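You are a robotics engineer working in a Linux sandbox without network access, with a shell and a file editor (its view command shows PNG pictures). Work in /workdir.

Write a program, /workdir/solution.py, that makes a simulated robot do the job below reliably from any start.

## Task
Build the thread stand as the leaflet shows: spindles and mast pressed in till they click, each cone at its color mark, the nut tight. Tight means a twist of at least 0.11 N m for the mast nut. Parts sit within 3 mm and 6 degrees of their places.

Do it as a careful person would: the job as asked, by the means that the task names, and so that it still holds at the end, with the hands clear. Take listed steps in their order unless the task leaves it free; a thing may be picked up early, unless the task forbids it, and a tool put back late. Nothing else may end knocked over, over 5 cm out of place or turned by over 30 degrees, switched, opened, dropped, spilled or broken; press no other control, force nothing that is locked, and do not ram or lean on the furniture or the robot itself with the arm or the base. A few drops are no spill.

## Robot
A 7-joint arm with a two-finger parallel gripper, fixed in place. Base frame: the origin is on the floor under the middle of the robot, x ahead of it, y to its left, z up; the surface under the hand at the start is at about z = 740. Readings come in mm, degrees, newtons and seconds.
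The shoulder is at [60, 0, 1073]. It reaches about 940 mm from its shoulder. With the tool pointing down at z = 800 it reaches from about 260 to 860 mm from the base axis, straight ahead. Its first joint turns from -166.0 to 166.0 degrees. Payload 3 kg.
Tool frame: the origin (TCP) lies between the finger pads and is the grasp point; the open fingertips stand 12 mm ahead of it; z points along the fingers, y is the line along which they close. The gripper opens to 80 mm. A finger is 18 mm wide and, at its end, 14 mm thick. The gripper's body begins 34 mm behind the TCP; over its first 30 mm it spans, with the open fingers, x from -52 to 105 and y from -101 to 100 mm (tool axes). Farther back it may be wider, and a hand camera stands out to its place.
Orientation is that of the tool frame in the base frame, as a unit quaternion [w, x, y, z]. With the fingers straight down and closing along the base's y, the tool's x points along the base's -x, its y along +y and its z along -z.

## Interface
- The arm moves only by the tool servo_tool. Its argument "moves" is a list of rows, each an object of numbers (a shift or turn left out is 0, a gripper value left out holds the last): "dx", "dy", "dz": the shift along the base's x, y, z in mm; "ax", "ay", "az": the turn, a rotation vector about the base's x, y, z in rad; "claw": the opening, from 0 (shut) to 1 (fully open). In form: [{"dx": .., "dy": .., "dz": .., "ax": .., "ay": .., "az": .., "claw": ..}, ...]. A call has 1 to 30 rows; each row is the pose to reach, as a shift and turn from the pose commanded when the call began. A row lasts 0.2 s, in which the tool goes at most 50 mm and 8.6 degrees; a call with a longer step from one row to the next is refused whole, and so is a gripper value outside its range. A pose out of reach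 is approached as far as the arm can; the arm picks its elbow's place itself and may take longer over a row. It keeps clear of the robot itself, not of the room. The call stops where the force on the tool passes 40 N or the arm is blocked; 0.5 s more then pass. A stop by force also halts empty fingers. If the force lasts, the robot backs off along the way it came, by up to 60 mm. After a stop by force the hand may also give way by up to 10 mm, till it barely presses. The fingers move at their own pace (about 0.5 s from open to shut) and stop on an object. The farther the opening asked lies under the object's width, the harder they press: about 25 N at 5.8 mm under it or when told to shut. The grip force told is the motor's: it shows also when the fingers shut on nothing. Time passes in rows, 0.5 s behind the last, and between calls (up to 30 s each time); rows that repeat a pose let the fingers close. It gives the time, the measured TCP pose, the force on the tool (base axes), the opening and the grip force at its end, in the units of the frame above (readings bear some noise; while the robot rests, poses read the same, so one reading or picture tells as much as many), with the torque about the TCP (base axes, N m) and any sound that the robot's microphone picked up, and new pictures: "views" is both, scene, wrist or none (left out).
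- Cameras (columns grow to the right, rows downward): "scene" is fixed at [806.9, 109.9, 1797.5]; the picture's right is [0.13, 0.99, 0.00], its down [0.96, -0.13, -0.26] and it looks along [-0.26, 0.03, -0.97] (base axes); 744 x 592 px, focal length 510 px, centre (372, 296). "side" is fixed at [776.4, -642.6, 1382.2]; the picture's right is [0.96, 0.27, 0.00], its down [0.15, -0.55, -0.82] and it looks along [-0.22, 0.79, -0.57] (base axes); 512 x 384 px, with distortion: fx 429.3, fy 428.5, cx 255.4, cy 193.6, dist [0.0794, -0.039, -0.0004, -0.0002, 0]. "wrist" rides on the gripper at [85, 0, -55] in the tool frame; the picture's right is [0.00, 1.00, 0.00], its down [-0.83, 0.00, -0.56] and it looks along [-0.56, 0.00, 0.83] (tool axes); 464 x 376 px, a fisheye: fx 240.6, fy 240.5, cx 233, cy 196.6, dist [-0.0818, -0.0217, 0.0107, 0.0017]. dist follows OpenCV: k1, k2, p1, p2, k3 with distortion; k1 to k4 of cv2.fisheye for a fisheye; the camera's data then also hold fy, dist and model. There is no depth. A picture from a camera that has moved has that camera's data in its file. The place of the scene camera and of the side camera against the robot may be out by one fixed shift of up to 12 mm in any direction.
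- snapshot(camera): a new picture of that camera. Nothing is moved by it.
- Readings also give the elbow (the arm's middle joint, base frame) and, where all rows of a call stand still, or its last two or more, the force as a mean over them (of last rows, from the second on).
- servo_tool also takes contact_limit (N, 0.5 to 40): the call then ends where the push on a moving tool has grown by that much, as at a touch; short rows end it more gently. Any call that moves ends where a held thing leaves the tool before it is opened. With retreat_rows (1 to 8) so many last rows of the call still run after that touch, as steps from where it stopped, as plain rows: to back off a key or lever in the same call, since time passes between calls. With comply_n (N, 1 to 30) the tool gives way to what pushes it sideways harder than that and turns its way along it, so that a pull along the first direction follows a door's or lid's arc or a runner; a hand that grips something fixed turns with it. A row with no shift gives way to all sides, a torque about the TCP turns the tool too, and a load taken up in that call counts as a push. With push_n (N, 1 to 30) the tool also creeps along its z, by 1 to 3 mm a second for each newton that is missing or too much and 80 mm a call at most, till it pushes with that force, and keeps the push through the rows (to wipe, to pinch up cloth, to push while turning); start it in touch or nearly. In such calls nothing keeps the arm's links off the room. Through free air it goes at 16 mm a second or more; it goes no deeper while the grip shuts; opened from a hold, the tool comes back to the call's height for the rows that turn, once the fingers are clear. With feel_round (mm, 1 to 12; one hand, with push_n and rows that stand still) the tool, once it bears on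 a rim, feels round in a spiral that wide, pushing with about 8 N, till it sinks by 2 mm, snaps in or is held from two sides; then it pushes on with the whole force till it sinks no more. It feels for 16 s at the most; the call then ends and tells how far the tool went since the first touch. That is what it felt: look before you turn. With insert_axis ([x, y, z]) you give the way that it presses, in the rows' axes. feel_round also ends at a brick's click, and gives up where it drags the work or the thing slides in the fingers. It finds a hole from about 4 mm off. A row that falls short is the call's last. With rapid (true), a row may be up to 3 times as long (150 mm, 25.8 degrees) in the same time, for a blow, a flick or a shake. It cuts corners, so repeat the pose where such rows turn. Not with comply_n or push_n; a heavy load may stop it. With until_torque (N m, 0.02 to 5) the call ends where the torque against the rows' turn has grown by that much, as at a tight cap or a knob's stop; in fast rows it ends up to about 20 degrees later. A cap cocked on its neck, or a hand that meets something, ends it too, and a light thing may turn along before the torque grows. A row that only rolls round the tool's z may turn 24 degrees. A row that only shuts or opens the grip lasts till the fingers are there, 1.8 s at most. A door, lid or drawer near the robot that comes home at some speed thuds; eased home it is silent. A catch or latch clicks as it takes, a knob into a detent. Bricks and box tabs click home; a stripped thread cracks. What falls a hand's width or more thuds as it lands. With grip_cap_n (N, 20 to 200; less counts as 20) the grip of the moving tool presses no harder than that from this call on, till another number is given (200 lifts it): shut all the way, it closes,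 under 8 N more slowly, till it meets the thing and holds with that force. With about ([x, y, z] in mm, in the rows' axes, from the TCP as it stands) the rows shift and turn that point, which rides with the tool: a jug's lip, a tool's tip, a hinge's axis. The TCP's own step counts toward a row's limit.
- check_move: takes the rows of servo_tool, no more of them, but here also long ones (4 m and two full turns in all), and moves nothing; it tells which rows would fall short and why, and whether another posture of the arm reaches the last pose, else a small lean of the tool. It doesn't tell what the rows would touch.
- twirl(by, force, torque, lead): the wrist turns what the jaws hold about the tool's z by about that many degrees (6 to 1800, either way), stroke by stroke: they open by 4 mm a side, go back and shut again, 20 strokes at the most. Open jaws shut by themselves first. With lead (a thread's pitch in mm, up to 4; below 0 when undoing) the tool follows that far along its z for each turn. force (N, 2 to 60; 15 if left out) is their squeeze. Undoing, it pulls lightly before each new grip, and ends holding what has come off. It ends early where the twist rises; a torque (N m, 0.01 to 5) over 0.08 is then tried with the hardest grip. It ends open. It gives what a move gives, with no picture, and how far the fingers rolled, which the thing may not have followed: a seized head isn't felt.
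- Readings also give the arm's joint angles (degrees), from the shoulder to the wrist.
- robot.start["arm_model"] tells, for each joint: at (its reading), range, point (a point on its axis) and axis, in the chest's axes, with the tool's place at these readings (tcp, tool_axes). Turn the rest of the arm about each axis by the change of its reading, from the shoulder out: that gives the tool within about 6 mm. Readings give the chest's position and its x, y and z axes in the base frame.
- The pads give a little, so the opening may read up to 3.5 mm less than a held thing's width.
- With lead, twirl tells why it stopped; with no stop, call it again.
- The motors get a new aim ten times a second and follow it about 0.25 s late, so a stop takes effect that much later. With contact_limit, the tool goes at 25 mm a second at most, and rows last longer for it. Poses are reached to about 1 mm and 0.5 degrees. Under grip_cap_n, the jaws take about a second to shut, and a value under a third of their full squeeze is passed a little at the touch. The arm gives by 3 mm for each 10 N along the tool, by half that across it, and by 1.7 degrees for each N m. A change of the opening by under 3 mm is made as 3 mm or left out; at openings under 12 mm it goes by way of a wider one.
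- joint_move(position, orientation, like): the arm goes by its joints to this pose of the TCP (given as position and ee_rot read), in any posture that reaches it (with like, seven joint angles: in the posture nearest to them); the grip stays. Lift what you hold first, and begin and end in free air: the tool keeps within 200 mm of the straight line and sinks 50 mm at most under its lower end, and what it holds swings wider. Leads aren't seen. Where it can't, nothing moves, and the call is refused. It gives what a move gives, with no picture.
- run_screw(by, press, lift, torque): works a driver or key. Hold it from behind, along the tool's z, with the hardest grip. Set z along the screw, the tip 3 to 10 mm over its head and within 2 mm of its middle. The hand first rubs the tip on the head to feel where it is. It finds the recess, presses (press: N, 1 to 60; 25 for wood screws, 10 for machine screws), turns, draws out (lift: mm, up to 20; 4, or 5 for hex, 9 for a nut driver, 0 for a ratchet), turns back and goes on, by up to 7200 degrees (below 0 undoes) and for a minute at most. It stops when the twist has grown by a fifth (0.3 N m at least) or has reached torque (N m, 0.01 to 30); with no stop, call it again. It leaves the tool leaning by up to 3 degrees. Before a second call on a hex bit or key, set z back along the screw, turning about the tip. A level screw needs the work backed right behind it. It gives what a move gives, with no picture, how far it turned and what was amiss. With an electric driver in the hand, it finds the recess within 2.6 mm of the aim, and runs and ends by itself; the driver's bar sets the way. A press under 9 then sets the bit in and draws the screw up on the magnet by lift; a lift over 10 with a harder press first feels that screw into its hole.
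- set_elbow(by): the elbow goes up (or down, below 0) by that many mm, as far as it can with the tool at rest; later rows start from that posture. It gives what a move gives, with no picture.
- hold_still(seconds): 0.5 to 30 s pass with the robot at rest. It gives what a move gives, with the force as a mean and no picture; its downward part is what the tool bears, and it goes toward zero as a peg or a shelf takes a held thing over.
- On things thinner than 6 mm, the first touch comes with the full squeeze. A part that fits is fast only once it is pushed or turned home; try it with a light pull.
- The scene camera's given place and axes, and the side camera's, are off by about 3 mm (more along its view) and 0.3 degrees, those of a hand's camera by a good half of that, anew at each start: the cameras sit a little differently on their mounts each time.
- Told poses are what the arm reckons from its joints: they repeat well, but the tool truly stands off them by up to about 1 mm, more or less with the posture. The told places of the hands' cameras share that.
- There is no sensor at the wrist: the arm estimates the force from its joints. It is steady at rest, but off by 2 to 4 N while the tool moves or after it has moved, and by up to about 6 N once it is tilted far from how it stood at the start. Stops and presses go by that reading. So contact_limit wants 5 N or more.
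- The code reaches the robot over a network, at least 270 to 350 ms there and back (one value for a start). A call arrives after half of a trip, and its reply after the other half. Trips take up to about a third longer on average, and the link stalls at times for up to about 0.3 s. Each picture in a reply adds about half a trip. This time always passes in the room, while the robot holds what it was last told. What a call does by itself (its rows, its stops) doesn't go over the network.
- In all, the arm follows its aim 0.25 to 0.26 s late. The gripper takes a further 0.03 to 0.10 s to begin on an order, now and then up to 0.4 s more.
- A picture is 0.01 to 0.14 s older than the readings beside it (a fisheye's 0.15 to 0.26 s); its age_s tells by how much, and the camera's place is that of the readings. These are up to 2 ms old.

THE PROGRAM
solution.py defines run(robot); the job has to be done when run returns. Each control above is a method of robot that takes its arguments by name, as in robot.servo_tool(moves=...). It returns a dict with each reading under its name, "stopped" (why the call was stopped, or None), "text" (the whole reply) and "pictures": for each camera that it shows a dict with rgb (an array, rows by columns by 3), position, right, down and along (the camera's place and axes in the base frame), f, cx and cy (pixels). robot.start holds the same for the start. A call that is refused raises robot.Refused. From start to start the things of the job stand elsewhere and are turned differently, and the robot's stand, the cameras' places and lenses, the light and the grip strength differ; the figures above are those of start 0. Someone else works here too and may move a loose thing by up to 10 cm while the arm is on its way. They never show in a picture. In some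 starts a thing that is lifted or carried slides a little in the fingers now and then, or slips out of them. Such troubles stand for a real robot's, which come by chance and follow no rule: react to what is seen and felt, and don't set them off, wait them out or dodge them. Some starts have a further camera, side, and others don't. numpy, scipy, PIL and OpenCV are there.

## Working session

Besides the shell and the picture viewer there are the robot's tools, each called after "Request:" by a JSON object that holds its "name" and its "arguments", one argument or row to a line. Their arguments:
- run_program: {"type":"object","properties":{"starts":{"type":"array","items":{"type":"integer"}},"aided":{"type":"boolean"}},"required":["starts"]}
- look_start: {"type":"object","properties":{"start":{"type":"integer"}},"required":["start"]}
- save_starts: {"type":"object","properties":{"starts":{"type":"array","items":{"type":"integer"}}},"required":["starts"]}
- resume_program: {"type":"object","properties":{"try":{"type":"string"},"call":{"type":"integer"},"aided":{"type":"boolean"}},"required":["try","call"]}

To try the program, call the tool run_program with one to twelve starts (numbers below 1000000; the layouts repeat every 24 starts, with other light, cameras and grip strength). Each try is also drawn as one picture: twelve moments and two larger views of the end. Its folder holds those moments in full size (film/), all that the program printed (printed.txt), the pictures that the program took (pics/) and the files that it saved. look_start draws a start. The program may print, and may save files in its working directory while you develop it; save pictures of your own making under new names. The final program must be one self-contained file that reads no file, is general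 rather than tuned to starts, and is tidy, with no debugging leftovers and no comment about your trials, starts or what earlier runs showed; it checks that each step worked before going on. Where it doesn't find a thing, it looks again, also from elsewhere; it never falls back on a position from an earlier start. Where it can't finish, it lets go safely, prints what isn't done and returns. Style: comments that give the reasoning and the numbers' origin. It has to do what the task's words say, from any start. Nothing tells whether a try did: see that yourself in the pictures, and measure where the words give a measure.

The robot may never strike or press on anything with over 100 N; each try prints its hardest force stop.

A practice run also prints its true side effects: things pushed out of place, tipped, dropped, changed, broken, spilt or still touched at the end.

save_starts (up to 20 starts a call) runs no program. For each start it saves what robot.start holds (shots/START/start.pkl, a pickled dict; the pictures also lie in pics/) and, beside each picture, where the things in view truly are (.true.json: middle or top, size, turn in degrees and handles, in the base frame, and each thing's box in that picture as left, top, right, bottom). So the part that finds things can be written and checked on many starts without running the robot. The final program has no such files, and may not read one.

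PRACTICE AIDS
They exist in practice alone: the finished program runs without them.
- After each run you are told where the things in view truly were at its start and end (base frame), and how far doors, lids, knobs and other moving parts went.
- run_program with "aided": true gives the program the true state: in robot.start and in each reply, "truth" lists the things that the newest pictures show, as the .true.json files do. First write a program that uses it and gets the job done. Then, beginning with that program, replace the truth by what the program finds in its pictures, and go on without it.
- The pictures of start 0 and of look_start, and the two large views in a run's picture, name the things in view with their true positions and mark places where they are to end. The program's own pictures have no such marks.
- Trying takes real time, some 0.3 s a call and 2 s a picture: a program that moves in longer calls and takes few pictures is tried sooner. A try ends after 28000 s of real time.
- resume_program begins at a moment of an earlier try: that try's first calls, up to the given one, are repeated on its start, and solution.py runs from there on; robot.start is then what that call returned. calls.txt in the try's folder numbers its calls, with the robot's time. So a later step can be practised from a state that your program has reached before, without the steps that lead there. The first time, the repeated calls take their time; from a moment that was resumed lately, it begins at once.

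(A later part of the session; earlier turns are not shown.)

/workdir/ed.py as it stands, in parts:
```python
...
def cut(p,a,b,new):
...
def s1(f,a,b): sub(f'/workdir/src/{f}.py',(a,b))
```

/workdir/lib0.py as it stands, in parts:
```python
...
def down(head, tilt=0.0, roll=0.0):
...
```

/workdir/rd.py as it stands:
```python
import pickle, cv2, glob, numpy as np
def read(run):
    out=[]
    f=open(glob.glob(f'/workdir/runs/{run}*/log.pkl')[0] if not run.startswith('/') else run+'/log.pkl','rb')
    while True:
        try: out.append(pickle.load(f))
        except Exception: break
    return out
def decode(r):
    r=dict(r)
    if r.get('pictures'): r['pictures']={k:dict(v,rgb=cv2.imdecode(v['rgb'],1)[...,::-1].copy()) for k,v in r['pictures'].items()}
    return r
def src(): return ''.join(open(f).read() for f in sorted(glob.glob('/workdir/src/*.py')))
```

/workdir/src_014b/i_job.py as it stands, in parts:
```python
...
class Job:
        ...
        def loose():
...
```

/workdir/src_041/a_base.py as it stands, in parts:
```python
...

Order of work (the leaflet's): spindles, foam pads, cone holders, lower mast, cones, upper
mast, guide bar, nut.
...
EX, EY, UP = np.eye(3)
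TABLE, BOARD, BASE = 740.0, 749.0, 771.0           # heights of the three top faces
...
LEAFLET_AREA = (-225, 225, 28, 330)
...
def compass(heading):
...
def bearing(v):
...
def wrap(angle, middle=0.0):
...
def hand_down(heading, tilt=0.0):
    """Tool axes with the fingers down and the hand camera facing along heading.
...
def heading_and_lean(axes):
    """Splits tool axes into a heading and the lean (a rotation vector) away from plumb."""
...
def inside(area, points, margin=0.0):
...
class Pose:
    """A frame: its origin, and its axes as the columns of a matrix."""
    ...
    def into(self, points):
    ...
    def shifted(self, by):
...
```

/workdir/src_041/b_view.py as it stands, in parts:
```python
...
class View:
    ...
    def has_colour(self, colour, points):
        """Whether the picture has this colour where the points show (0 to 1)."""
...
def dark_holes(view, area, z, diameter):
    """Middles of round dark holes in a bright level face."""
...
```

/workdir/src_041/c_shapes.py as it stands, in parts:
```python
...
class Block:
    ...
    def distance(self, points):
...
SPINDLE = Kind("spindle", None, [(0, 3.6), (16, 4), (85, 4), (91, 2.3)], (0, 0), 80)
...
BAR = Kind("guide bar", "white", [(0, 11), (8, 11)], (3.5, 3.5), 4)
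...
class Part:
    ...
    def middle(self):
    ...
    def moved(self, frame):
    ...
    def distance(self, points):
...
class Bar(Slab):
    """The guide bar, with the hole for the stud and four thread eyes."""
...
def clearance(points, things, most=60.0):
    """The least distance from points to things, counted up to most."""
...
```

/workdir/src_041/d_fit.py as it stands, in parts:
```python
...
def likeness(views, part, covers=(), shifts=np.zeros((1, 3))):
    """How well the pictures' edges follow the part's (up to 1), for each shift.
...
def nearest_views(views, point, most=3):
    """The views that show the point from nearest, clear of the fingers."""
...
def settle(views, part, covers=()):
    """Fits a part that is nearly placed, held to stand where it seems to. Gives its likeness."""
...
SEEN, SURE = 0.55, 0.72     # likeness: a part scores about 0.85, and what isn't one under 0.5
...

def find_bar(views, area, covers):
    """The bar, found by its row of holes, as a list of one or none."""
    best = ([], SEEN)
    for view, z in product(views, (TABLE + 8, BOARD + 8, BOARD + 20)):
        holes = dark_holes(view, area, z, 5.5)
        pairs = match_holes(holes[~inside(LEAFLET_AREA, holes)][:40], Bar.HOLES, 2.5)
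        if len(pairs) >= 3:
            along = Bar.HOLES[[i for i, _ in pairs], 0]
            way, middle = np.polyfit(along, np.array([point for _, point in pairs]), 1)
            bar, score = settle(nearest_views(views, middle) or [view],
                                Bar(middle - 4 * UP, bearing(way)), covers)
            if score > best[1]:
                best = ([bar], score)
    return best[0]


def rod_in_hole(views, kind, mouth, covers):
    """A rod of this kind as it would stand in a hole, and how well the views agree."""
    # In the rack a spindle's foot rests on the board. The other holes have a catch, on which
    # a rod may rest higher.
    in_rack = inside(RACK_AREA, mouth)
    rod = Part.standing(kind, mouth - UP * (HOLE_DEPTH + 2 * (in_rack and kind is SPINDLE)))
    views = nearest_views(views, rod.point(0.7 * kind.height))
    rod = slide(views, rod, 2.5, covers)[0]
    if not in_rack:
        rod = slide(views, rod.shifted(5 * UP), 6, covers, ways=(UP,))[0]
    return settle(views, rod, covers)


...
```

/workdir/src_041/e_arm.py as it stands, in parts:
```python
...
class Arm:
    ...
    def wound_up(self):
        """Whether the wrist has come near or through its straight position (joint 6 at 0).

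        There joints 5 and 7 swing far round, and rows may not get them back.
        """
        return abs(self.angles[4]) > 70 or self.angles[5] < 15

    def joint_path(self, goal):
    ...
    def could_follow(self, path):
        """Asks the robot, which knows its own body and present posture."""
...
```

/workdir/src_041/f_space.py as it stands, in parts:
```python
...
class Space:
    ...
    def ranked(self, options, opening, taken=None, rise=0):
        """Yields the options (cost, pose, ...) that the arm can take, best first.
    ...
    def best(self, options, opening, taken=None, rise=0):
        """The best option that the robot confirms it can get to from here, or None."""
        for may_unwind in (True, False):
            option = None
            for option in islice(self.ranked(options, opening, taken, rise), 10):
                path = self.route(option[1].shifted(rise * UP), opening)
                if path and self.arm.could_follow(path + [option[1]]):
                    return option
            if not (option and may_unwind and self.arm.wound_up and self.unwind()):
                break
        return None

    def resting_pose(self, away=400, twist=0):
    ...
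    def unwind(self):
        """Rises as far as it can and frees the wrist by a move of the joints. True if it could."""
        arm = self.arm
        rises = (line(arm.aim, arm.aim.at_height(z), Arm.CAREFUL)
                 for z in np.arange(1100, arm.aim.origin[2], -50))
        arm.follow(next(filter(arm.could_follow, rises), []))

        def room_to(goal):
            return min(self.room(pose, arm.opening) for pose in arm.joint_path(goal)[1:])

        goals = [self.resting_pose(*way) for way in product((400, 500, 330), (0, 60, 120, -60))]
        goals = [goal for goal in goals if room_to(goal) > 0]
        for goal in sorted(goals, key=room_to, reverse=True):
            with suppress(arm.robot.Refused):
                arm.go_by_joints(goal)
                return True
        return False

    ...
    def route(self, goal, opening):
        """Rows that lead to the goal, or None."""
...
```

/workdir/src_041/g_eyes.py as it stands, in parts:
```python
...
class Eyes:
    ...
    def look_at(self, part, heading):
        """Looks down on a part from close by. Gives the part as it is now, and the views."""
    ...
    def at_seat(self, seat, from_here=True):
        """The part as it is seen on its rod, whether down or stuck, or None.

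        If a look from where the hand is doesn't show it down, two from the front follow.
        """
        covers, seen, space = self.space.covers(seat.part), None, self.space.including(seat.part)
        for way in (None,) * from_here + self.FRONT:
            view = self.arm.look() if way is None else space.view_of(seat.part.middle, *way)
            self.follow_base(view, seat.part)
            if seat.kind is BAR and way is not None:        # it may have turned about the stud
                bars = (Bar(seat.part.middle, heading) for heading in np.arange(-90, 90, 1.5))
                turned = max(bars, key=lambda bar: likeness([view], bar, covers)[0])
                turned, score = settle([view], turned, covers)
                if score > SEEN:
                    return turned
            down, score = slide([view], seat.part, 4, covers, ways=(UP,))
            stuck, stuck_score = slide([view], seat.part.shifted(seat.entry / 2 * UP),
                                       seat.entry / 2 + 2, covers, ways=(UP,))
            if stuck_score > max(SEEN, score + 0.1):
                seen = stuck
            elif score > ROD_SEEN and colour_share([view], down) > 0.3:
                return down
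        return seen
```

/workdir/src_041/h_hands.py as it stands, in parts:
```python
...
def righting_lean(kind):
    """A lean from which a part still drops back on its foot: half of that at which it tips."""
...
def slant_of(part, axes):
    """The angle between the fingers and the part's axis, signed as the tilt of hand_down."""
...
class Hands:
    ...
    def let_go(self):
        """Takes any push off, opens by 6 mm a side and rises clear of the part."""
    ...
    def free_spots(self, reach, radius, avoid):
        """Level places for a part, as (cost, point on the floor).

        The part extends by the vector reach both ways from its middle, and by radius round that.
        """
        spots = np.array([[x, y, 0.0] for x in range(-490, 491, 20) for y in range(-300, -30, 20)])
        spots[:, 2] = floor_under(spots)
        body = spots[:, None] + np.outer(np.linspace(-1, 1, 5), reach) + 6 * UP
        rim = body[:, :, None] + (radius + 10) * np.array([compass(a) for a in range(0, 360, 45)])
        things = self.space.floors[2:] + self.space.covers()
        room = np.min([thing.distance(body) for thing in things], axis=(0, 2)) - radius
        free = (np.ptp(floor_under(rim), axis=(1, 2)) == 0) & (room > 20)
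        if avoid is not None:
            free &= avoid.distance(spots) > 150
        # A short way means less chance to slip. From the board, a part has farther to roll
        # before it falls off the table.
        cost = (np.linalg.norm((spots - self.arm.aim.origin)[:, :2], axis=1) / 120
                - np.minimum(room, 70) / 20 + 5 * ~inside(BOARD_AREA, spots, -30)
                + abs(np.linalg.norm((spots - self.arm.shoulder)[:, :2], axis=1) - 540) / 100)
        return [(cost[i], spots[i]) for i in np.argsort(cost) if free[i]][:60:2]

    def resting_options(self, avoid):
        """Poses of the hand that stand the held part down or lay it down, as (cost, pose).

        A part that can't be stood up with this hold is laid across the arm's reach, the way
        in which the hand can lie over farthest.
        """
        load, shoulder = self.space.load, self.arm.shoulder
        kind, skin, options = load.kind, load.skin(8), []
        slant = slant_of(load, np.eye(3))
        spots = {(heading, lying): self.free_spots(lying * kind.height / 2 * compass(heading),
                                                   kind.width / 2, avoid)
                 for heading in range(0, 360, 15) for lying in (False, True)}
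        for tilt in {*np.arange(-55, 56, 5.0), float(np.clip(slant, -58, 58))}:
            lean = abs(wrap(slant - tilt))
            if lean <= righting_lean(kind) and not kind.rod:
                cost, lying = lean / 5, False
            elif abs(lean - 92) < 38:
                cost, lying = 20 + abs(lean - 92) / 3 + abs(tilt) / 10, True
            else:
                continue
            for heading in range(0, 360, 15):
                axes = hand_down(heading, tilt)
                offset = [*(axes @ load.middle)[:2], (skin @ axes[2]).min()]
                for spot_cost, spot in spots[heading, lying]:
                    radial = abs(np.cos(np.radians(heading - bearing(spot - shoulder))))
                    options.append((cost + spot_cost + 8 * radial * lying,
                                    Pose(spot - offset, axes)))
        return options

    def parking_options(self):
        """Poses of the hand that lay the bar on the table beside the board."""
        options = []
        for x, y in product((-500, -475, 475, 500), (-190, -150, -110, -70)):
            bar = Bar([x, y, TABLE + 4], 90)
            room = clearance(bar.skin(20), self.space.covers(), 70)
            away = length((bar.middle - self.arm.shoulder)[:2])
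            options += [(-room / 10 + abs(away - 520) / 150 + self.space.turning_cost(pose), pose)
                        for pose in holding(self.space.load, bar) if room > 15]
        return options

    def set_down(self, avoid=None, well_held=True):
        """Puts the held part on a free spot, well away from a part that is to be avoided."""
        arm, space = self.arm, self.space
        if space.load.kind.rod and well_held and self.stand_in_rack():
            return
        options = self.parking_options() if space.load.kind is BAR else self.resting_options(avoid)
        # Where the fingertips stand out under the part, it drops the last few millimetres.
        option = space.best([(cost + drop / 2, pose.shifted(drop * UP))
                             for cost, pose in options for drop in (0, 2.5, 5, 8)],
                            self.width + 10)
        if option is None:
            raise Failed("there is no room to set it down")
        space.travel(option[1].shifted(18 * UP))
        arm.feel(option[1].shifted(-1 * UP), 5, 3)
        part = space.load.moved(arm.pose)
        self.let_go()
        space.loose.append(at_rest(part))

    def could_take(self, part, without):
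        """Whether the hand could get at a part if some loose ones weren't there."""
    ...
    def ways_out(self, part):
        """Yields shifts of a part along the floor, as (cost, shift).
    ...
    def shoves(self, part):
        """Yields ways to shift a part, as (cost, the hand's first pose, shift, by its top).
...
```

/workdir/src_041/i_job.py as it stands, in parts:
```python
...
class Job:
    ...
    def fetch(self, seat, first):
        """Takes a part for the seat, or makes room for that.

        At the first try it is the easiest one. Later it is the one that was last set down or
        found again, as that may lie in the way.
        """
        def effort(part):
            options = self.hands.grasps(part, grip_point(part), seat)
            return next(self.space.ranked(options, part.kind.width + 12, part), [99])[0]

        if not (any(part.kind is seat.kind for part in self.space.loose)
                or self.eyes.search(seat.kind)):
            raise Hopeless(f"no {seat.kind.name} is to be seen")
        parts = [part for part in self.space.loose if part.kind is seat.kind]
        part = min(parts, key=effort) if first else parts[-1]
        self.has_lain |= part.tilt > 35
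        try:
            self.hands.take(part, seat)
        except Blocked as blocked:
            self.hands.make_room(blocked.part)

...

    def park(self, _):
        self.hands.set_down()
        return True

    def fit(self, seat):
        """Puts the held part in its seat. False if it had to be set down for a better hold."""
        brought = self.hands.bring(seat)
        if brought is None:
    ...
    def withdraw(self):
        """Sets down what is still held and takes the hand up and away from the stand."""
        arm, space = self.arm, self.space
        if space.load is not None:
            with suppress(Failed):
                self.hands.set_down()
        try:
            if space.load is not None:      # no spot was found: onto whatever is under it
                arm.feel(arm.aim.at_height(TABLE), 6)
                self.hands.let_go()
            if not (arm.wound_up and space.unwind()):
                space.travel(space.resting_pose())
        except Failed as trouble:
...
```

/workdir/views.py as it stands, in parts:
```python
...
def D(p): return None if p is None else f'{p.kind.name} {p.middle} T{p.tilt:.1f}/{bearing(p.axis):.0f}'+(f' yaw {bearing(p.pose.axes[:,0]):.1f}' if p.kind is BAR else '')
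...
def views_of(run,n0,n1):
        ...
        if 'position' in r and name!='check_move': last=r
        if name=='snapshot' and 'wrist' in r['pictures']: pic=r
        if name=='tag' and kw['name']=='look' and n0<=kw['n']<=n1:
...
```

```bash
cd /workdir; awk -F'[[ ]' '$2>=1037 && $2<1140' runs/041_start178/log.txt | cut -c1-190; echo; awk -F'[[ ]' '$2>=757 && $2<886' runs/041_start187/log.txt | cut -c1-170; echo;  awk -F'[[ ]' '$2>=425 && $2<436' runs/041_start180/log.txt | cut -c1-170; python3 mont.py v/a.png 3 1 1 $(ls runs/041_start178/pics/10[456]?_*.png | head -6)
```

```text
[1037 t1874] check_load upper mast L 0.5 -> 0.5 shift [0. 0. 0.] foot [-0.  0.  0.] turn [-0. -0.  0.] 
[1037 t1874] TOOK upper mast head 50 lean 10 slant -80 op 10.5 43.4 load [2.2 0.  8.6]
[1040 t1882] check_load upper mast L 0.69 -> 0.69 shift [-0.  0.  0.] foot [-0.  0. -0.] turn [-0. -0.  0.] 
[1041 t1884] brought upper mast ('head 5 lean 80', 'goal z', np.float64(959.2), 'short', 0, 'off', array([0.5, 0.1]))
[1042 t1886]     servo_tool {'contact_limit': 7} z 977.1 F [ 1.5  0.  -1.4] op 10.5 ['stopped in row 3: touch']
[1043 t1887]     servo_tool {'contact_limit': 7} z 977.1 F [ 1.6  0.3 -1. ] op 10.5 ['stopped in row 3: touch']
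[1044 t1896]     servo_tool {'push_n': 12, 'feel_round': 4} z 958.9 F [ 3.2  0.4 -1.1] op 10.8 ['the tool went since the first touch: [-0.5, 4.3, -18.4]', 'stopped in row 3: it sank and bear
[1045 t1898]     servo_tool {'contact_limit': 7} z 958.9 F [ 3.4  0.4 -1.5] op 10.8 ['stopped in row 3: touch']
[1047 t1901]     servo_tool {} z 1003.8 F [ 1.5 -0.8 -4.8] op 22.8 ['heard: thud, thud']
[1047 t1901] fit FAILED Lost it has not clicked yet and needs a new hold from above
[1047 t1901] upper mast: it has not clicked yet and needs a new hold from above
[1063 t1924] noted upper mast []
[1087 t1973] noted upper mast [' [-480.2   -9.3  754.7] T97.7/94 ']
[1093 t2008] look_at FAILED Lost it isn't where it was last seen upper mast [-480.2   -9.3  754.7] T97.7/94
[1093 t2008] noted upper mast []
[1129 t2081] noted upper mast [' [-486.4  -45.1  758.6] T93.2/88 ']
[1136 t2121] look_at FAILED Lost it isn't where it was last seen upper mast [-486.4  -45.1  758.6] T93.2/88
[1136 t2121] noted upper mast []
[1136 t2121] SEARCH False

[757 t1250] look_at upper mast [ 36.  -20.6 754.8] T90.0/178 L 0.52 was [ 0.2 -2.8  0.1] 
[757 t1250] SEARCH upper mast [ 36.  -20.6 754.8] T90.0/179
[764 t1272] look_at upper mast [ 36.  -20.7 754.9] T90.0/179 L 0.47 was [ 0.1  0.2 -0. ] 
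[767 t1285] look_again upper mast [ 36.  -20.8 754.9] T90.0/178 L 0.27 was [-0.  0. -0.] 
[770 t1296]     servo_tool {'contact_limit': 7} z 766.7 F [-1.4 -0.8  3.3] op 52.8 []
[771 t1299]     servo_tool {'contact_limit': 5} z 764.7 F [-1.3 -0.9  2.6] op 52.8 ['stopped in row 6: touch']
[774 t1304]     servo_tool {} z 828.7 F [-1.7  0.1  2.1] op 0.0 ['stopped in row 7: the held thing left the tool']
[774 t1304] take FAILED Slipped it slipped out of the fingers upper mast [ 36.  -20.6 754.8] T90.0/179
[774 t1304] upper mast: it slipped out of the fingers
[792 t1334] noted upper mast [' [ 30.1 -37.  751.6] T82.3/-156 ']
[798 t1364] look_at FAILED Lost it isn't where it was last seen upper mast [ 30.1 -37.  751.6] T82.3/-156
[798 t1364] noted upper mast []
[822 t1413] noted upper mast [' [-481.4 -134.4  749.1] T92.8/94 ']
[828 t1448] look_at FAILED Lost it isn't where it was last seen upper mast [-481.4 -134.4  749.1] T92.8/94
[828 t1448] noted upper mast [' [-483.2 -230.8  745.9] T90.0/89 ']
[834 t1482] look_at FAILED Lost it isn't where it was last seen upper mast [-483.2 -230.8  745.9] T90.0/89
[834 t1482] noted upper mast [' [-479.  -227.3  752.7] T95.5/96 ']
[840 t1515] look_at FAILED Lost it isn't where it was last seen upper mast [-479.  -227.3  752.7] T95.5/96
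[840 t1515] noted upper mast []
[879 t1590] noted upper mast [' [ 28.7 -37.1 757.7] T87.6/-162 ']
[885 t1626] look_at upper mast [ 28.7 -37.5 754.9] T90.0/-161 L 0.45 was [0.  0.4 2.8] 
[885 t1626] SEARCH upper mast [ 29.  -37.3 754.9] T90.0/20

[426 t820] TOOK spindle head 90 lean 0 slant -1 op 8.1 44.1 load [ 0.1  0.  -0.5]
[429 t822] check_load spindle L 0.76 -> 0.76 shift [-0. -0.  0.] foot [-0. -0.  0.] turn [ 0.  0. -0.] 
[430 t824] brought spindle ('head 90 lean 1', 'goal z', np.float64(834.5), 'short', 0, 'off', array([-0.1,  0.3]))
[431 t827]     servo_tool {'contact_limit': 7} z 835.2 F [-0.2  2.1  4.9] op 8.1 []
[432 t829]     servo_tool {'contact_limit': 28} z 835.1 F [-0.8 -1.3 28.2] op 8.1 []
[433 t830]     servo_tool {'contact_limit': 34} z 834.6 F [-0.5  1.5  2.4] op 8.1 ['stopped in row 4: the force on the tool passed its limit at 45 N (the readings are fro
[433 t830] fit FAILED Failed it went all the way in without a click, so it is upside down
[433 t830] spindle: it went all the way in without a click, so it is upside down
[434 t832] brought spindle None
[434 t832] brought spindle None
```

View /workdir/v/a.png

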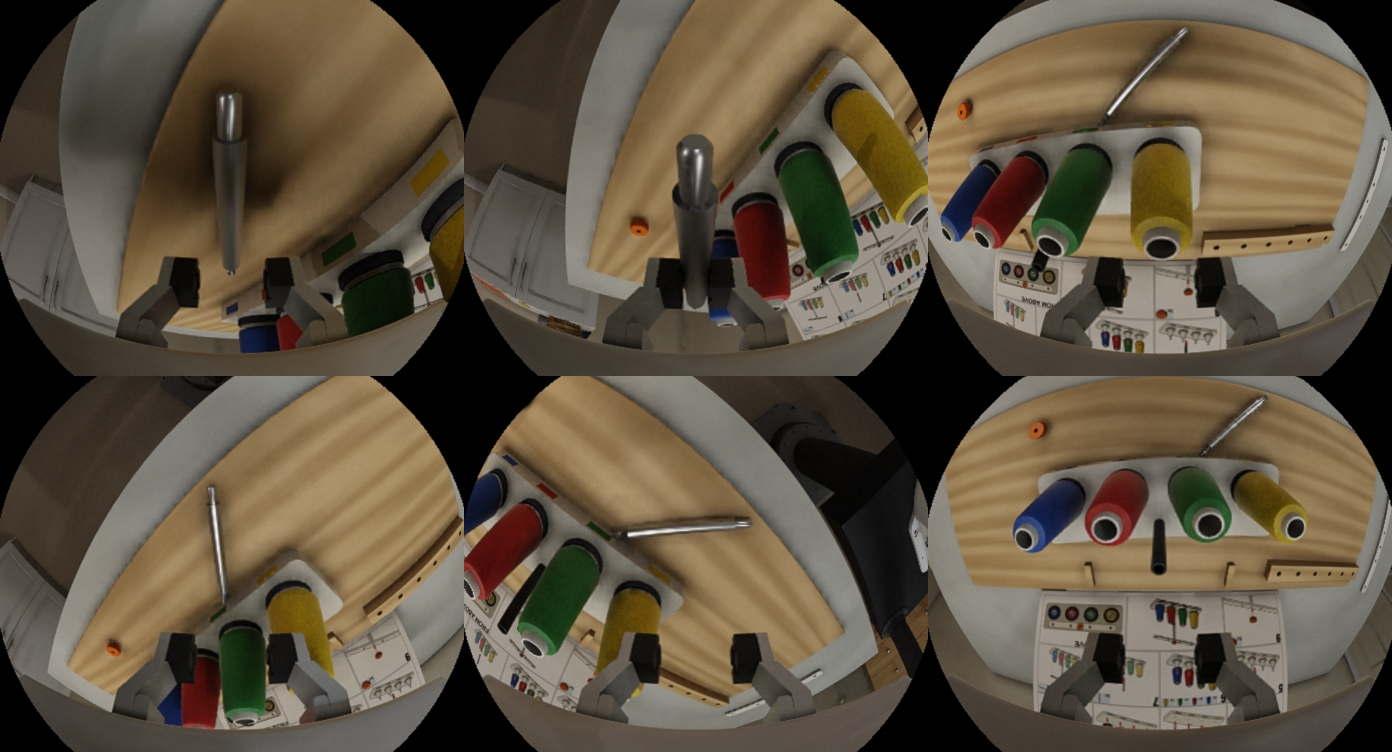

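```bash
cd /workdir; cat > show.py <<'EOF'
"""show.py out cols run:n0:n1 ... -> montage of logged wrist pictures"""
import sys
from rd import *
ims=[]
for spec in sys.argv[3:]:
    run,a,b=spec.split(':'); pic=None
    for name,kw,r in read(run):
        if name=='snapshot' and 'wrist' in r['pictures']: pic=r
        if name=='tag' and kw['name']=='look' and int(a)<=kw['n']<=int(b):
            im=decode(pic)['pictures']['wrist']['rgb'][...,::-1].copy(); cv2.putText(im,f"{run[-3:]}:{kw['n']}",(3,15),0,0.5,(0,255,255),1); ims.append(im)
c=int(sys.argv[2]); ims+=[ims[0]*0]*(-len(ims)%c)
cv2.imwrite(sys.argv[1],np.vstack([np.hstack(ims[i:i+c]) for i in range(0,len(ims),c)]))
EOF
python3 show.py v/a.png 3 041_start178:1040:1063 041_start187:775:786
```

```text
(no output)
```

View /workdir/v/a.png

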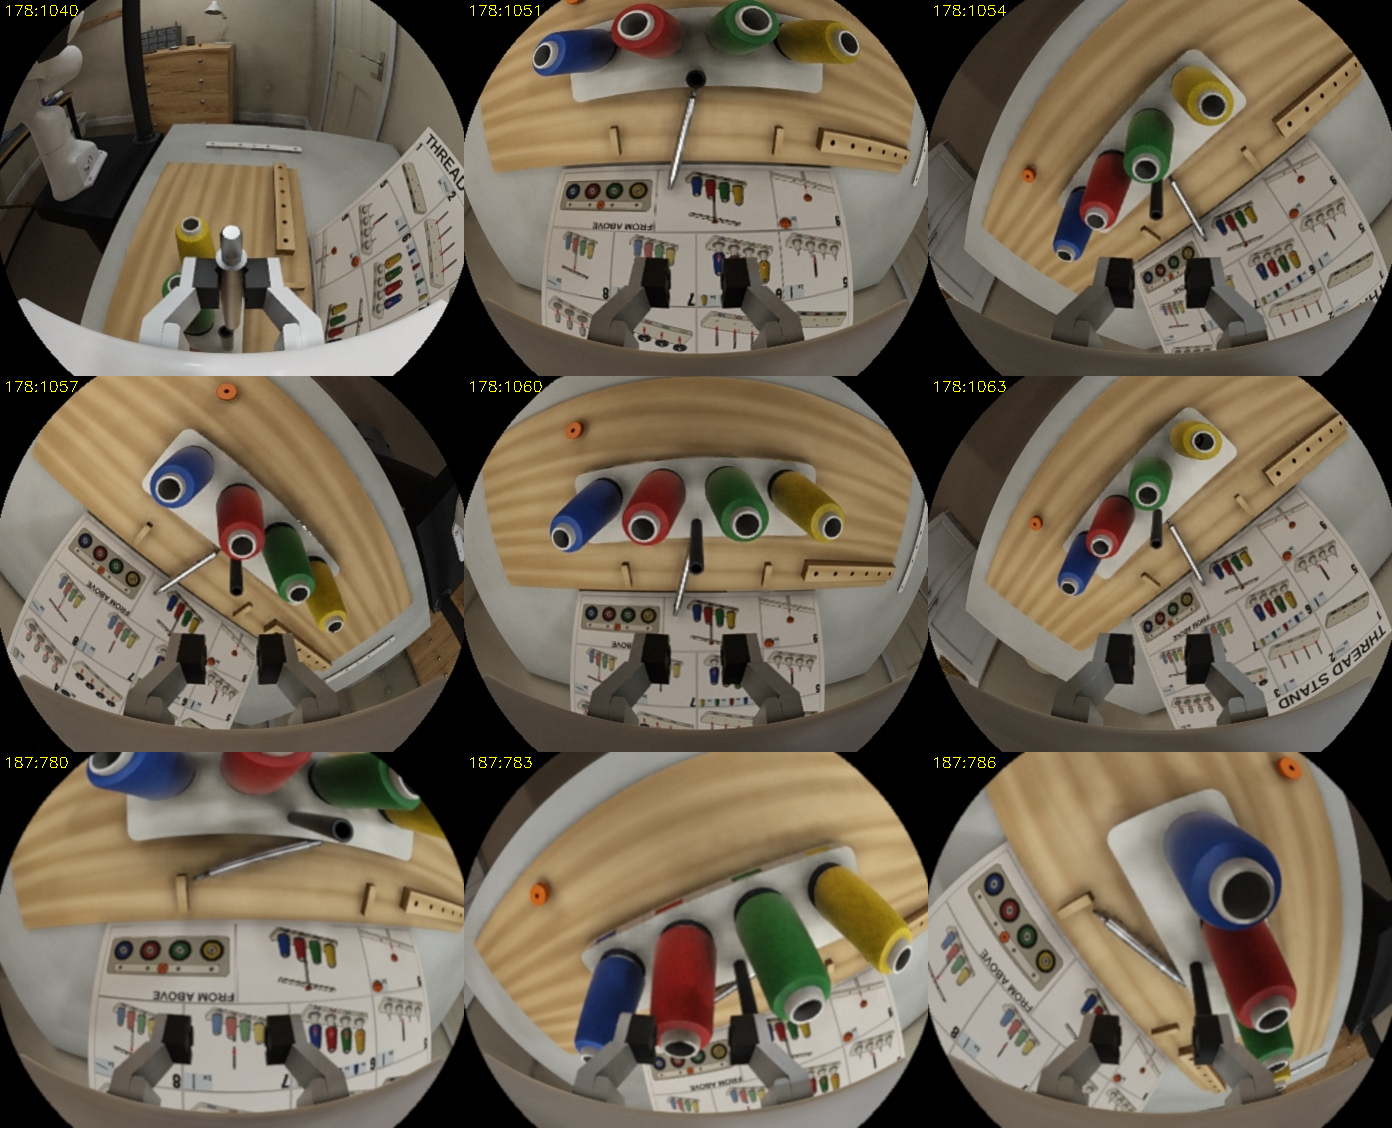

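```bash
cd /workdir; n=$(grep "BUILT cone holder" runs/041_start180/log.txt | tail -1 | awk -F'[[ ]' '{print $2}'); awk -F'[[ ]' -v n=$n '$2>=n' runs/041_start180/log.txt | grep "DROP\|take FAILED\|TOOK\|SET\|make_room\|SEARCH\|fit FAILED\|set_down F\|BUILT\|DRAG\|force\|look_at c" | sed 's/cone holder //' | cut -c1-120 | head -48
```

```text
[1165 t2158] BUILT 
[1228 t2305] look_at [  74.5 -143.2  780.5] T96.1/90 L 0.65 was [-1.1  3.9 -4.7] 
[1228 t2305] SEARCH [  74.5 -143.2  780.5] T96.1/90
[1228 t2305] take FAILED Blocked the hand can't get at it [  74.5 -143.2  780.5] T96.1/90
[1232 t2348] make_room FAILED Lost it was pushed out of a tight place [  74.5 -143.2  780.5] T96.1/90
[1251 t2387] look_at [ 129.8 -227.   763.2] T97.1/144 L 0.89 was [-0.2 -0.1 -1.8] 
[1251 t2387] SEARCH [ 129.8 -227.   763.2] T97.1/144
[1256 t2392] look_at [ 129.3 -226.9  761.6] T94.1/144 L 0.86 was [ 0.6 -0.1  1.6] 
[1266 t2405] TOOK head 144 lean 9 slant 85 op 26.0 43.8 load [-0.5  0.   0.8]
[1271 t2414] SET DOWN [ 109.6 -240.   762.7] T97.7/135 head 135 lean 5
[1276 t2418] look_at [ 110.  -240.1  764.5] T94.3/135 L 0.88 was [-0.4  0.1 -1.7] 
[1286 t2431] TOOK head 135 lean 1 slant 95 op 26.0 43.9 load [-0.  -0.  -0.6]
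[1291 t2440] SET DOWN [ 109.5 -240.4  762.7] T97.7/135 head 135 lean 5
[1296 t2443] look_at [ 109.1 -240.2  764.8] T94.3/136 L 0.88 was [ 0.4 -0.2 -2.1] 
[1306 t2456] TOOK head 135 lean 1 slant 95 op 26.2 44.1 load [-0.   0.   0.2]
[1311 t2464] SET DOWN [ 110.2 -240.5  762.7] T97.7/135 head 135 lean 0
[1316 t2468] look_at [ 110.  -240.1  762.8] T96.8/135 L 0.86 was [ 0.2 -0.4 -0.1] 
[1326 t2481] TOOK head 136 lean 2 slant 95 op 25.8 44.3 load [-0.3  0.  -0.3]
[1331 t2490] SET DOWN [ 109.9 -240.3  762.7] T97.7/135 head 135 lean 0
[1336 t2493] look_at [ 110.1 -241.1  761.2] T94.3/135 L 0.86 was [-0.2  0.8  1.5] 
[1346 t2506] TOOK head 136 lean 1 slant 95 op 25.8 43.6 load [-0.3 -0.  -0. ]
[1351 t2515] SET DOWN [ 110.3 -240.4  762.7] T97.7/135 head 135 lean 0
[1356 t2519] look_at [ 110.5 -241.2  761.3] T94.4/136 L 0.86 was [-0.2  0.8  1.5] 
[1366 t2532] TOOK head 136 lean 1 slant 95 op 25.8 44.3 load [-0.1  0.  -0.3]
[1371 t2541] SET DOWN [ 110.  -240.2  762.7] T97.7/135 head 135 lean 0
[1376 t2544] look_at [ 110.  -240.6  761.7] T94.4/136 L 0.85 was [-0.1  0.4  1. ] 
[1386 t2557] TOOK head 136 lean 1 slant 95 op 26.0 43.7 load [-0.1 -0.   0.3]
[1391 t2566] SET DOWN [ 109.8 -240.7  762.7] T97.7/135 head 135 lean 0
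[1396 t2569] look_at [ 110.4 -241.4  764.1] T94.9/136 L 0.88 was [-0.6  0.7 -1.4] 
[1406 t2582] TOOK head 135 lean 0 slant 95 op 26.0 43.8 load [-0.1  0.  -0.2]
[1411 t2591] SET DOWN [ 109.8 -240.7  762.7] T97.7/135 head 135 lean 0
[1416 t2594] look_at [ 109.8 -241.   764.3] T94.3/135 L 0.88 was [-0.1  0.3 -1.6] 
[1426 t2607] TOOK head 135 lean 1 slant 95 op 26.2 44.3 load [-0.9 -0.   0. ]
[1431 t2616] SET DOWN [ 110.4 -240.8  762.7] T97.7/135 head 135 lean 0
[1436 t2619] look_at [ 112.1 -242.8  763.2] T95.1/135 L 0.84 was [-1.7  2.  -0.5] 
[1446 t2632] TOOK head 134 lean 0 slant 95 op 26.0 44.4 load [-0.4 -0.   0. ]
[1451 t2641] SET DOWN [ 110.1 -240.4  762.7] T97.7/135 head 135 lean 0
[1456 t2644] look_at [ 110.5 -241.   764.7] T94.4/135 L 0.85 was [-0.4  0.6 -2. ] 
[1466 t2657] TOOK head 135 lean 1 slant 95 op 26.2 44.5 load [-0.6  0.  -0. ]
[1471 t2666] SET DOWN [ 109.9 -240.5  762.7] T97.7/135 head 135 lean 0
[1476 t2669] look_at [ 110.3 -240.7  764.8] T94.1/136 L 0.85 was [-0.4  0.2 -2.1] 
[1486 t2682] TOOK head 136 lean 1 slant 95 op 26.2 44.0 load [-0.6  0.   0.3]
[1491 t2691] SET DOWN [ 109.2 -240.1  762.7] T97.7/135 head 135 lean 5
[1496 t2694] look_at [ 108.3 -239.4  763.6] T96.1/136 L 0.87 was [ 0.9 -0.7 -0.9] 
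[1507 t2708] TOOK head 136 lean 2 slant 100 op 25.8 43.7 load [0.7 0.  2.5]
[1512 t2717] SET DOWN [ 109.3 -239.6  762.7] T97.7/135 head 135 lean 5
[1517 t2721] look_at [ 109.2 -239.2  761.1] T94.3/134 L 0.87 was [ 0.  -0.4  1.6] 
[1527 t2734] TOOK head 134 lean 1 slant 95 op 25.5 43.8 load [ 0.8 -0.   0.2]
```

```bash
cd /workdir; awk -F'[[ ]' '($2>=356 && $2<=363) || ($2>=411 && $2<=416)' runs/041_start177/log.txt | cut -c1-200; cat > /tmp/p.py <<'EOF'
from views import *
job,views=views_of('041_start177',356,356)
print([D(p) for p in job.space.loose if p.middle[0]<-150]); print(job.arm.kit.into(np.array([404.,422,753])), job.arm.angles, job.arm.shoulder)
part=job.space.loose[-1]
for c,s in job.hands.ways_out(part): print(round(c,1),s[:2],end='; ')
print()
for o in islice(job.space.ranked(job.hands.shoves(part),0,part),6): print(round(o[0],1),o[1].origin,heading_and_lean(o[1].axes),o[2],o[3])
others=[p for p in job.space.loose if p.kind is SPINDLE and p is not part]
print(job.hands.could_take(part,others))
EOF
OMP_NUM_THREADS=1 python3 - < /tmp/p.py; sed -n '/^def fixtures/,$p' src/c_shapes.py; for s in 177 178 180 181 182 184 186 187 188; do echo $s $(grep -c DROP runs/041_start$s/log.txt) $(grep "SET DOWN" runs/041_start$s/log.txt | awk '{print $5 $6}' | sed 's/\[.*//' | uniq -c | tr -s ' \n' ' '); done
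```

```text
[356 t733] look_at spindle [-307.2  -40.   753. ] T90.0/-11 L 0.39 was [-0.7  0.5  0. ] 
[356 t733] SEARCH spindle [-307.2  -40.   753. ] T90.0/-11
[356 t733] take FAILED Blocked the hand can't get at it spindle [-307.2  -40.   753. ] T90.0/-11
[357 t746]     servo_tool {} z 858.6 F [ 0.1  0.  -1. ] op 0.0 ['out of reach, approached as far as the arm can: row 8 (row 8: joint 3, 7 at its end (1 is at the shoulder)']
[357 t746] make_room FAILED Failed the arm was stopped: out of reach spindle [-307.2  -40.   753. ] T90.0/-11
[357 t746] spindle: the arm was stopped: out of reach
[358 t748] take FAILED Blocked the hand can't get at it spindle [-307.2  -40.   753. ] T90.0/-11
[360 t765]     servo_tool {'contact_limit': 5} z 773.4 F [ 0.1 -0.4  0.3] op 0.0 ['stopped in row 17: touch']
[363 t771] make_room FAILED Lost it was pushed out of a tight place spindle [-307.2  -40.   753. ] T90.0/-11
[363 t771] spindle: it was pushed out of a tight place
[411 t881] look_at spindle [-312.3  -38.5  753. ] T90.0/-8 L 0.32 was [ 3.2 -3.2  7.1] 
[411 t881] SEARCH spindle [-309.7  -40.3  753. ] T90.0/174
[411 t881] take FAILED Blocked the hand can't get at it spindle [-309.7  -40.3  753. ] T90.0/174
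[413 t901]     servo_tool {'contact_limit': 5} z 771.5 F [ 0.2 -0.4  0.4] op 0.0 ['stopped in row 18: touch']
[416 t906] make_room FAILED Lost it was pushed out of a tight place spindle [-309.7  -40.3  753. ] T90.0/174
[416 t906] spindle: it was pushed out of a tight place
['spindle [-304.4  -10.   794.6] T0.3/63', 'lower mast [-224.2   -9.5  809. ] T0.3/-139', 'upper mast [-184.3   -9.6  817.2] T0.2/166', 'foam pad [-377.1  -54.7  753. ] T0.0/162', 'foam pad [-196.4 -158.7  753.1] T0.0/77', 'foam pad [-270.2 -123.5  753. ] T0.0/-18', 'cone holder [-204.  -246.8  768.7] T0.0/-19', 'guide bar [-476.1 -189.9  744. ] T0.0/0 yaw 89.9', 'spindle [-307.2  -40.   753. ] T90.0/-11']
[-291.8  -36.6  753. ] [-101.4  -20.2  163.5  140.    46.8   -3.9 -206.2] [-237.6 -578.5 1072.9]
48.7 [19.6 -3.9]; 45.8 [39.3 -7.7]; 46.8 [ 68.7 -13.5]; 5.5 [107.9 -21.2]; 49.8 [-19.6   3.9]; 47.8 [-39.3   7.7]; 51.3 [20.  0.]; 48.5 [40.  0.]; 52.7 [70.  0.]; 52.5 [110.   0.]; 48.4 [160.   0.]; 50.3 [-20.   0.]; 52.4 [ -0. -20.]; 9.9 [ -0. -40.]; 50.6 [ 14.1 -14.1]; 46.2 [ 28.3 -28.3]; 48.8 [ 49.5 -49.5]; 
23.8 [-307.2  -37.8  775.6] (-90.00000000000001, array([30., -0.,  0.])) [ -0. -40.   0.] True
24.4 [-280.4  -39.5  774.7] (89.99999999999999, array([16., -0.,  0.])) [ -0. -40.   0.] True
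24.5 [-280.4  -39.5  774.7] (-90.00000000000001, array([16., -0.,  0.])) [ -0. -40.   0.] True
26.7 [-280.4  -43.1  775.6] (89.99999999999999, array([30., -0.,  0.])) [ -0. -40.   0.] True
26.8 [-280.4  -43.1  775.6] (-90.00000000000001, array([30., -0.,  0.])) [ -0. -40.   0.] True
53.6 [-246.9  -62.4  765.2] (78.89898737674693, array([15.7, -3.1,  0. ])) [-39.3   7.7   0. ] False
False
def fixtures():
    """What isn't handled: (the floors, the leaflet, what is fixed to the board).

    The table is taken to go on, as the robot's stand is as high.
    """
    floors = [Block((-3000, 3000, -3000, 3000, 0, TABLE)), Block((*BOARD_AREA, 700, BOARD)),
              Block((*BASE_AREA, 700, BASE))]
    # The leaflet leans back by 32 degrees from the board's rear edge.
    leaflet = Block((-213, 213, 0, 60, -10, 302), Pose([0, 34, BOARD], turn(-32 * EX)))
    rests = [Block((x - 5, x + 5, -20, 20, BOARD, 765)) for x in (-100, 100)]
    return floors, leaflet, [Block((*RACK_AREA, 700, RACK)), *rests]


def floor_under(points):
    """The height of the table, board, rack or base under points."""
    z = np.full(points.shape[:-1], TABLE)
    for area, top in ((BOARD_AREA, BOARD), (RACK_AREA, RACK), (BASE_AREA, BASE)):
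        z = np.where(inside(area, points), top, z)
    return z


def clearance(points, things, most=60.0):
    """The least distance from points to things, counted up to most."""
    middle = (points.min(axis=0) + points.max(axis=0)) / 2
    reach = np.linalg.norm(points - middle, axis=1).max()
    for thing in things:
        if thing.distance(middle) - reach < most:
            most = min(most, thing.distance(points).min())
    return float(most)
177 1 2 guidebar
178 9 1 guidebar 1 uppermast
180 8 1 guidebar 2 spindle 25 coneholder
181 5 1 guidebar 2 spindle 1 foampad 1 coneholder
182 4 1 guidebar 1 foampad 2 lowermast
184 4 1 guidebar
186 8 1 guidebar 2 spindle 1 foampad
187 4 1 guidebar 2 spindle 2 coneholder
188 1 1 guidebar 1 lowermast
```

```bash
cd /workdir; cat ed.py; cat > /tmp/p.py <<'EOF'
from ed import *
s1('e_arm','''        """Whether the wrist has come near or through its straight position (joint 6 at 0).

        There joints 5 and 7 swing far round, and rows may not get them back.
        """
        return abs(self.angles[4]) > 70 or self.angles[5] < 15
''','''        """Whether the shoulder or the wrist has come near or through its straight position.

        There joints 1 and 3, or 5 and 7, swing far round, and rows may not get them back.
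        """
        return abs(self.angles[[2, 4]]).max() > 70 or self.angles[5] < 15
''')
s1('f_space','''                path = self.route(option[1].shifted(rise * UP), opening)
                if path and self.arm.could_follow(path + [option[1]]):
                    return option
            if not (option and may_unwind and self.arm.wound_up and self.unwind()):
                break
        return None
''','''                if self.can_get_to(option[1], opening, rise):
                    return option
            if not (option and may_unwind and self.unwind()):
                break
        return None

    def can_get_to(self, pose, opening, rise):
        path = self.route(pose.shifted(rise * UP), opening)
        return bool(path) and self.arm.could_follow(path + [pose])
''')
s1('f_space','''        """Rises as far as it can and frees the wrist by a move of the joints. True if it could."""
        arm = self.arm
''','''        """If the arm is wound up, rises and frees it by a move of the joints. True if it did."""
        arm = self.arm
        if not arm.wound_up:
            return False
''')
s1('i_job','if not (arm.wound_up and space.unwind()):','if not space.unwind():')
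s1('i_job','''        At the first try it is the easiest one. Later it is the one that was last set down or
        found again, as that may lie in the way.
''','''        At the first try it is the easiest one. Later it is the one that was last set down or
        found again, as that may lie in the way, unless the others stand close round it.
''')
s1('i_job','''        part = min(parts, key=effort) if first else parts[-1]
''','''        if not first:
            parts = [part for part in parts if part.distance(parts[-1].middle) < 100]
        self.space.unwind()
        part = min(parts, key=effort)
''')
s1('i_job','''    def park(self, _):
        self.hands.set_down()
        return True
''','''    def park(self, _):
        """Lays the bar down. It is pictured there, so that its edges won't pass for a rod."""
        self.hands.set_down()
        bar = self.space.loose[-1]
        self.eyes.earlier += self.eyes.look_at(bar, bearing(bar.middle * EX))[1]
        return True
''')
cut('src/d_fit.py','def find_bar','def rod_in_hole','''def bar_about(view, middle, covers):
    """The bar with this middle, turned as the view agrees best, and how well it does."""
    bars = (Bar(middle, heading) for heading in np.arange(-90, 90, 1.5))
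    return max(((bar, likeness([view], bar, covers)[0]) for bar in bars), key=lambda pair: pair[1])


def find_bar(views, area, covers):
    """The bar, found by the hole in its middle, as a list of one or none."""
    tried = []
    # Its top is at these heights on the table, the board, its rests and the base.
    for view, z in product(views, (TABLE + 8, BOARD + 8, BOARD + 20, BASE + 8)):
        for hole in dark_holes(view, area, z, 6.5):
            face = hole + 7 * np.array([compass(angle) for angle in range(0, 360, 45)])
            if (not inside(LEAFLET_AREA, hole) and clearance(hole[None], covers, 9) > 5
                    and view.has_colour("white", face).mean() > 0.6):
                tried.append((*bar_about(view, hole - BAR.height / 2 * UP, covers), view))
    best = ([], SEEN)
    for bar, _, view in sorted(tried, key=lambda t: -t[1])[:4]:
        bar, score = settle(nearest_views(views, bar.middle) or [view], bar, covers)
        if score > best[1]:
            best = ([bar], score)
    return best[0]


''')
s1('g_eyes','''                bars = (Bar(seat.part.middle, heading) for heading in np.arange(-90, 90, 1.5))
                turned = max(bars, key=lambda bar: likeness([view], bar, covers)[0])
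                turned, score = settle([view], turned, covers)
''','''                turned, score = settle([view], bar_about(view, seat.part.middle, covers)[0], covers)
''')
cut('src/h_hands.py','    def resting_options','    def parking_options','''    def beds(self, kind, avoid):
        """Places to lay a part down, as (cost, point on the floor, heading of its top).

        To stand it up, the hand has to take it again while leaning over toward its top.
        """
        retakes = [(cost, Pose(spot + (kind.grip - kind.height / 2) * compass(top) + 25 * UP,
                               hand_down(top + 180, 25)), spot, top)
                   for top in range(0, 360, 30)
                   for cost, spot in self.free_spots(kind.height / 2 * compass(top),
                                                     kind.width / 2, avoid)]
        return [(cost, spot, top)
                for cost, _, spot, top in islice(self.space.ranked(retakes, kind.width + 18), 40)]

    def resting_options(self, avoid):
        """Poses of the hand that stand the held part down or else lay it down, as (cost, pose)."""
        load = self.space.load
        kind, skin, options = load.kind, load.skin(8), []
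        slant = slant_of(load, np.eye(3))
        spots, beds = self.free_spots(np.zeros(3), kind.width / 2, avoid), self.beds(kind, avoid)
        for tilt in {*np.arange(-55, 56, 5.0), float(np.clip(slant, -58, 58))}:
            lean = wrap(slant - tilt)
            off_level = abs(abs(lean) - 92)
            if abs(lean) <= righting_lean(kind) and not kind.rod:
                places = [(cost + abs(lean) / 5, spot, heading)
                          for (cost, spot), heading in product(spots, range(0, 360, 15))]
            elif off_level < 38:
                places = [(cost + 20 + off_level / 3 + abs(tilt) / 10, spot, top + 180 * (lean < 0))
                          for cost, spot, top in beds]
            else:
                continue
            for cost, spot, heading in places:
                axes = hand_down(heading, tilt)
                offset = [*(axes @ load.middle)[:2], (skin @ axes[2]).min()]
                options.append((cost, Pose(spot - offset, axes)))
        return options

''')
s1('h_hands','- np.minimum(room, 70) / 20 +','- np.minimum(room, 110) / 25 +')
s1('h_hands','''        part = space.load.moved(arm.pose)
        self.let_go()
''','''        part = space.load.moved(arm.pose)
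        space.snags.append(arm.pose)        # if it has to be set down once more, then otherwise
        self.let_go()
''')
EOF
python3 - < /tmp/p.py; grep -n "def has_colour" -A28 src/b_view.py; grep -n "def likeness" -A34 src/d_fit.py; grep -n "def nearest_views" -A12 src/*.py
```

```text
def sub(p,*pairs):
    s=open(p).read()
    for a,b in pairs:
        assert s.count(a)==1,(p,a,s.count(a))
        s=s.replace(a,b)
    open(p,'w').write(s)
def cut(p,a,b,new):
    s=open(p).read(); i=s.index(a); j=s.index(b,i) if b else len(s)
    open(p,'w').write(s[:i]+new+s[j:])
def s1(f,a,b): sub(f'/workdir/src/{f}.py',(a,b))
74:    def has_colour(self, colour, points):
75-        """Whether the picture has this colour where the points show (0 to 1)."""
76-        hue, width, (s_low, s_high), (v_low, v_high) = COLOURS[colour]
77-        h, s, v = np.moveaxis(self.hsv, 2, 0)
78-        mask = ((abs(wrap(h - hue)) <= width) & (s >= s_low) & (s <= s_high)
79-                & (v > v_low) & (v < v_high))
80-        return sample(mask.astype(np.float32), self.project(points))
81-
82-
83-def edge_field(rgb):
84-    """Each pixel's edge as a vector at twice its angle, near 1 long at a clear edge."""
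85-    tone = np.log(cv2.GaussianBlur(rgb, (0, 0), 0.7) + DARK) @ TONE
86-    gx, gy = (cv2.Sobel(tone, cv2.CV_32F, i, 1 - i) / 8 for i in (1, 0))
87-    xx, yy, xy = (cv2.GaussianBlur(v.sum(axis=2), (0, 0), 0.8) for v in (gx * gx, gy * gy, gx * gy))
88-    return np.dstack([xx - yy, 2 * xy]) / (xx + yy + EDGE ** 2)[..., None]
89-
90-
91-def sample(image, pixels):
92-    """Values of an image between its pixels."""
93-    flat = pixels.reshape(-1, pixels.shape[-2], 2).astype(np.float32)
94-    values = cv2.remap(image, flat, None, cv2.INTER_LINEAR, borderMode=cv2.BORDER_REPLICATE)
95-    return values.reshape(pixels.shape[:-1] + image.shape[2:])
96-
97-
98-class Plan:
99-    """A picture redrawn to scale on a level plane; columns run along x and rows along y."""
100-
101-    def __init__(self, view, area, z, step):
102-        self.corner, self.step = np.array([area[0], area[2], z], float), step
28:def likeness(views, part, covers=(), shifts=np.zeros((1, 3))):
29-    """How well the pictures' edges follow the part's (up to 1), for each shift.
30-
31-    Creases count only where they help, as the light may leave them unseen.
32-    """
33-    total, weights = np.zeros(len(shifts)), 0.0
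34-    for view in views:
35-        points, tangents, bold, share = edges_in(view, part, covers)
36-        if bold.sum() < 8:
37-            continue
38-        _, n = normals_in(view, points, tangents)
39-        doubled = np.c_[n[:, 0] ** 2 - n[:, 1] ** 2, 2 * n[:, 0] * n[:, 1]]
40-        match = (sample(view.edges, view.project(points + shifts[:, None])) * doubled).sum(axis=2)
41-        total += share * np.maximum(match[:, bold].mean(axis=1), match.mean(axis=1))
42-        weights += share
43-    return total / max(weights, 0.6)
44-
45-
46-def slide(views, part, reach, covers=(), ways=(EX, EY)):
47-    """The best place for the part within reach along the ways, and its likeness there."""
48-    steps = int(min(reach / 1.2, 12) if len(ways) > 1 else 2 * reach)       # to each side
49-    ticks = np.linspace(-reach, reach, 2 * steps + 1)
50-    shifts = np.array(list(product(ticks, repeat=len(ways)))) @ np.array(ways)
51-    scores = likeness(views, part, covers, shifts)
52-    best = (scores - 0.04 * (np.linalg.norm(shifts, axis=1) / reach) ** 2).argmax()
53-    return part.shifted(shifts[best]), float(scores[best])
54-
55-
56-def nearest_edges(view, pixels, normals, reach):
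57-    """How far along each normal the picture's edge lies (pixels), and how clear it is."""
58-    ticks = np.arange(-reach - 1.5, reach + 1.6, 0.5)
59-    along = normals[:, ::-1] * [1, -1]
60-    across = pixels[:, None] + normals[:, None] * ticks[:, None]
61-    rgb = sum(view.colours(across + k * along[:, None]) for k in (-1, 0, 1)) / 3
62-    # No logarithm here: it would pull each edge toward its dark side.
src/d_fit.py:111:def nearest_views(views, point, most=3):
src/d_fit.py-112-    """The views that show the point from nearest, clear of the fingers."""
src/d_fit.py-113-    def shown(view):
src/d_fit.py-114-        ray = point + (view.pose.origin - point) * np.linspace(0.02, 0.98, 60)[:, None]
src/d_fit.py-115-        return view.shows(view.project(point)) and clearance(ray, view.hand or (), 3) > 2
src/d_fit.py-116-    return sorted(filter(shown, views), key=lambda view: length(view.pose.origin - point))[:most]
src/d_fit.py-117-
src/d_fit.py-118-
src/d_fit.py-119-def upright_poses(kind, place):
src/d_fit.py-120-    """How a part may stand with its middle over a place: plumb, or with one side on a step."""
src/d_fit.py-121-    half, foot = kind.height / 2, kind.radii[0]
src/d_fit.py-122-    ring = np.array([compass(a) for a in range(0, 360, 15)])
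src/d_fit.py-123-    floors = floor_under(place + ring * (foot + 15))
```

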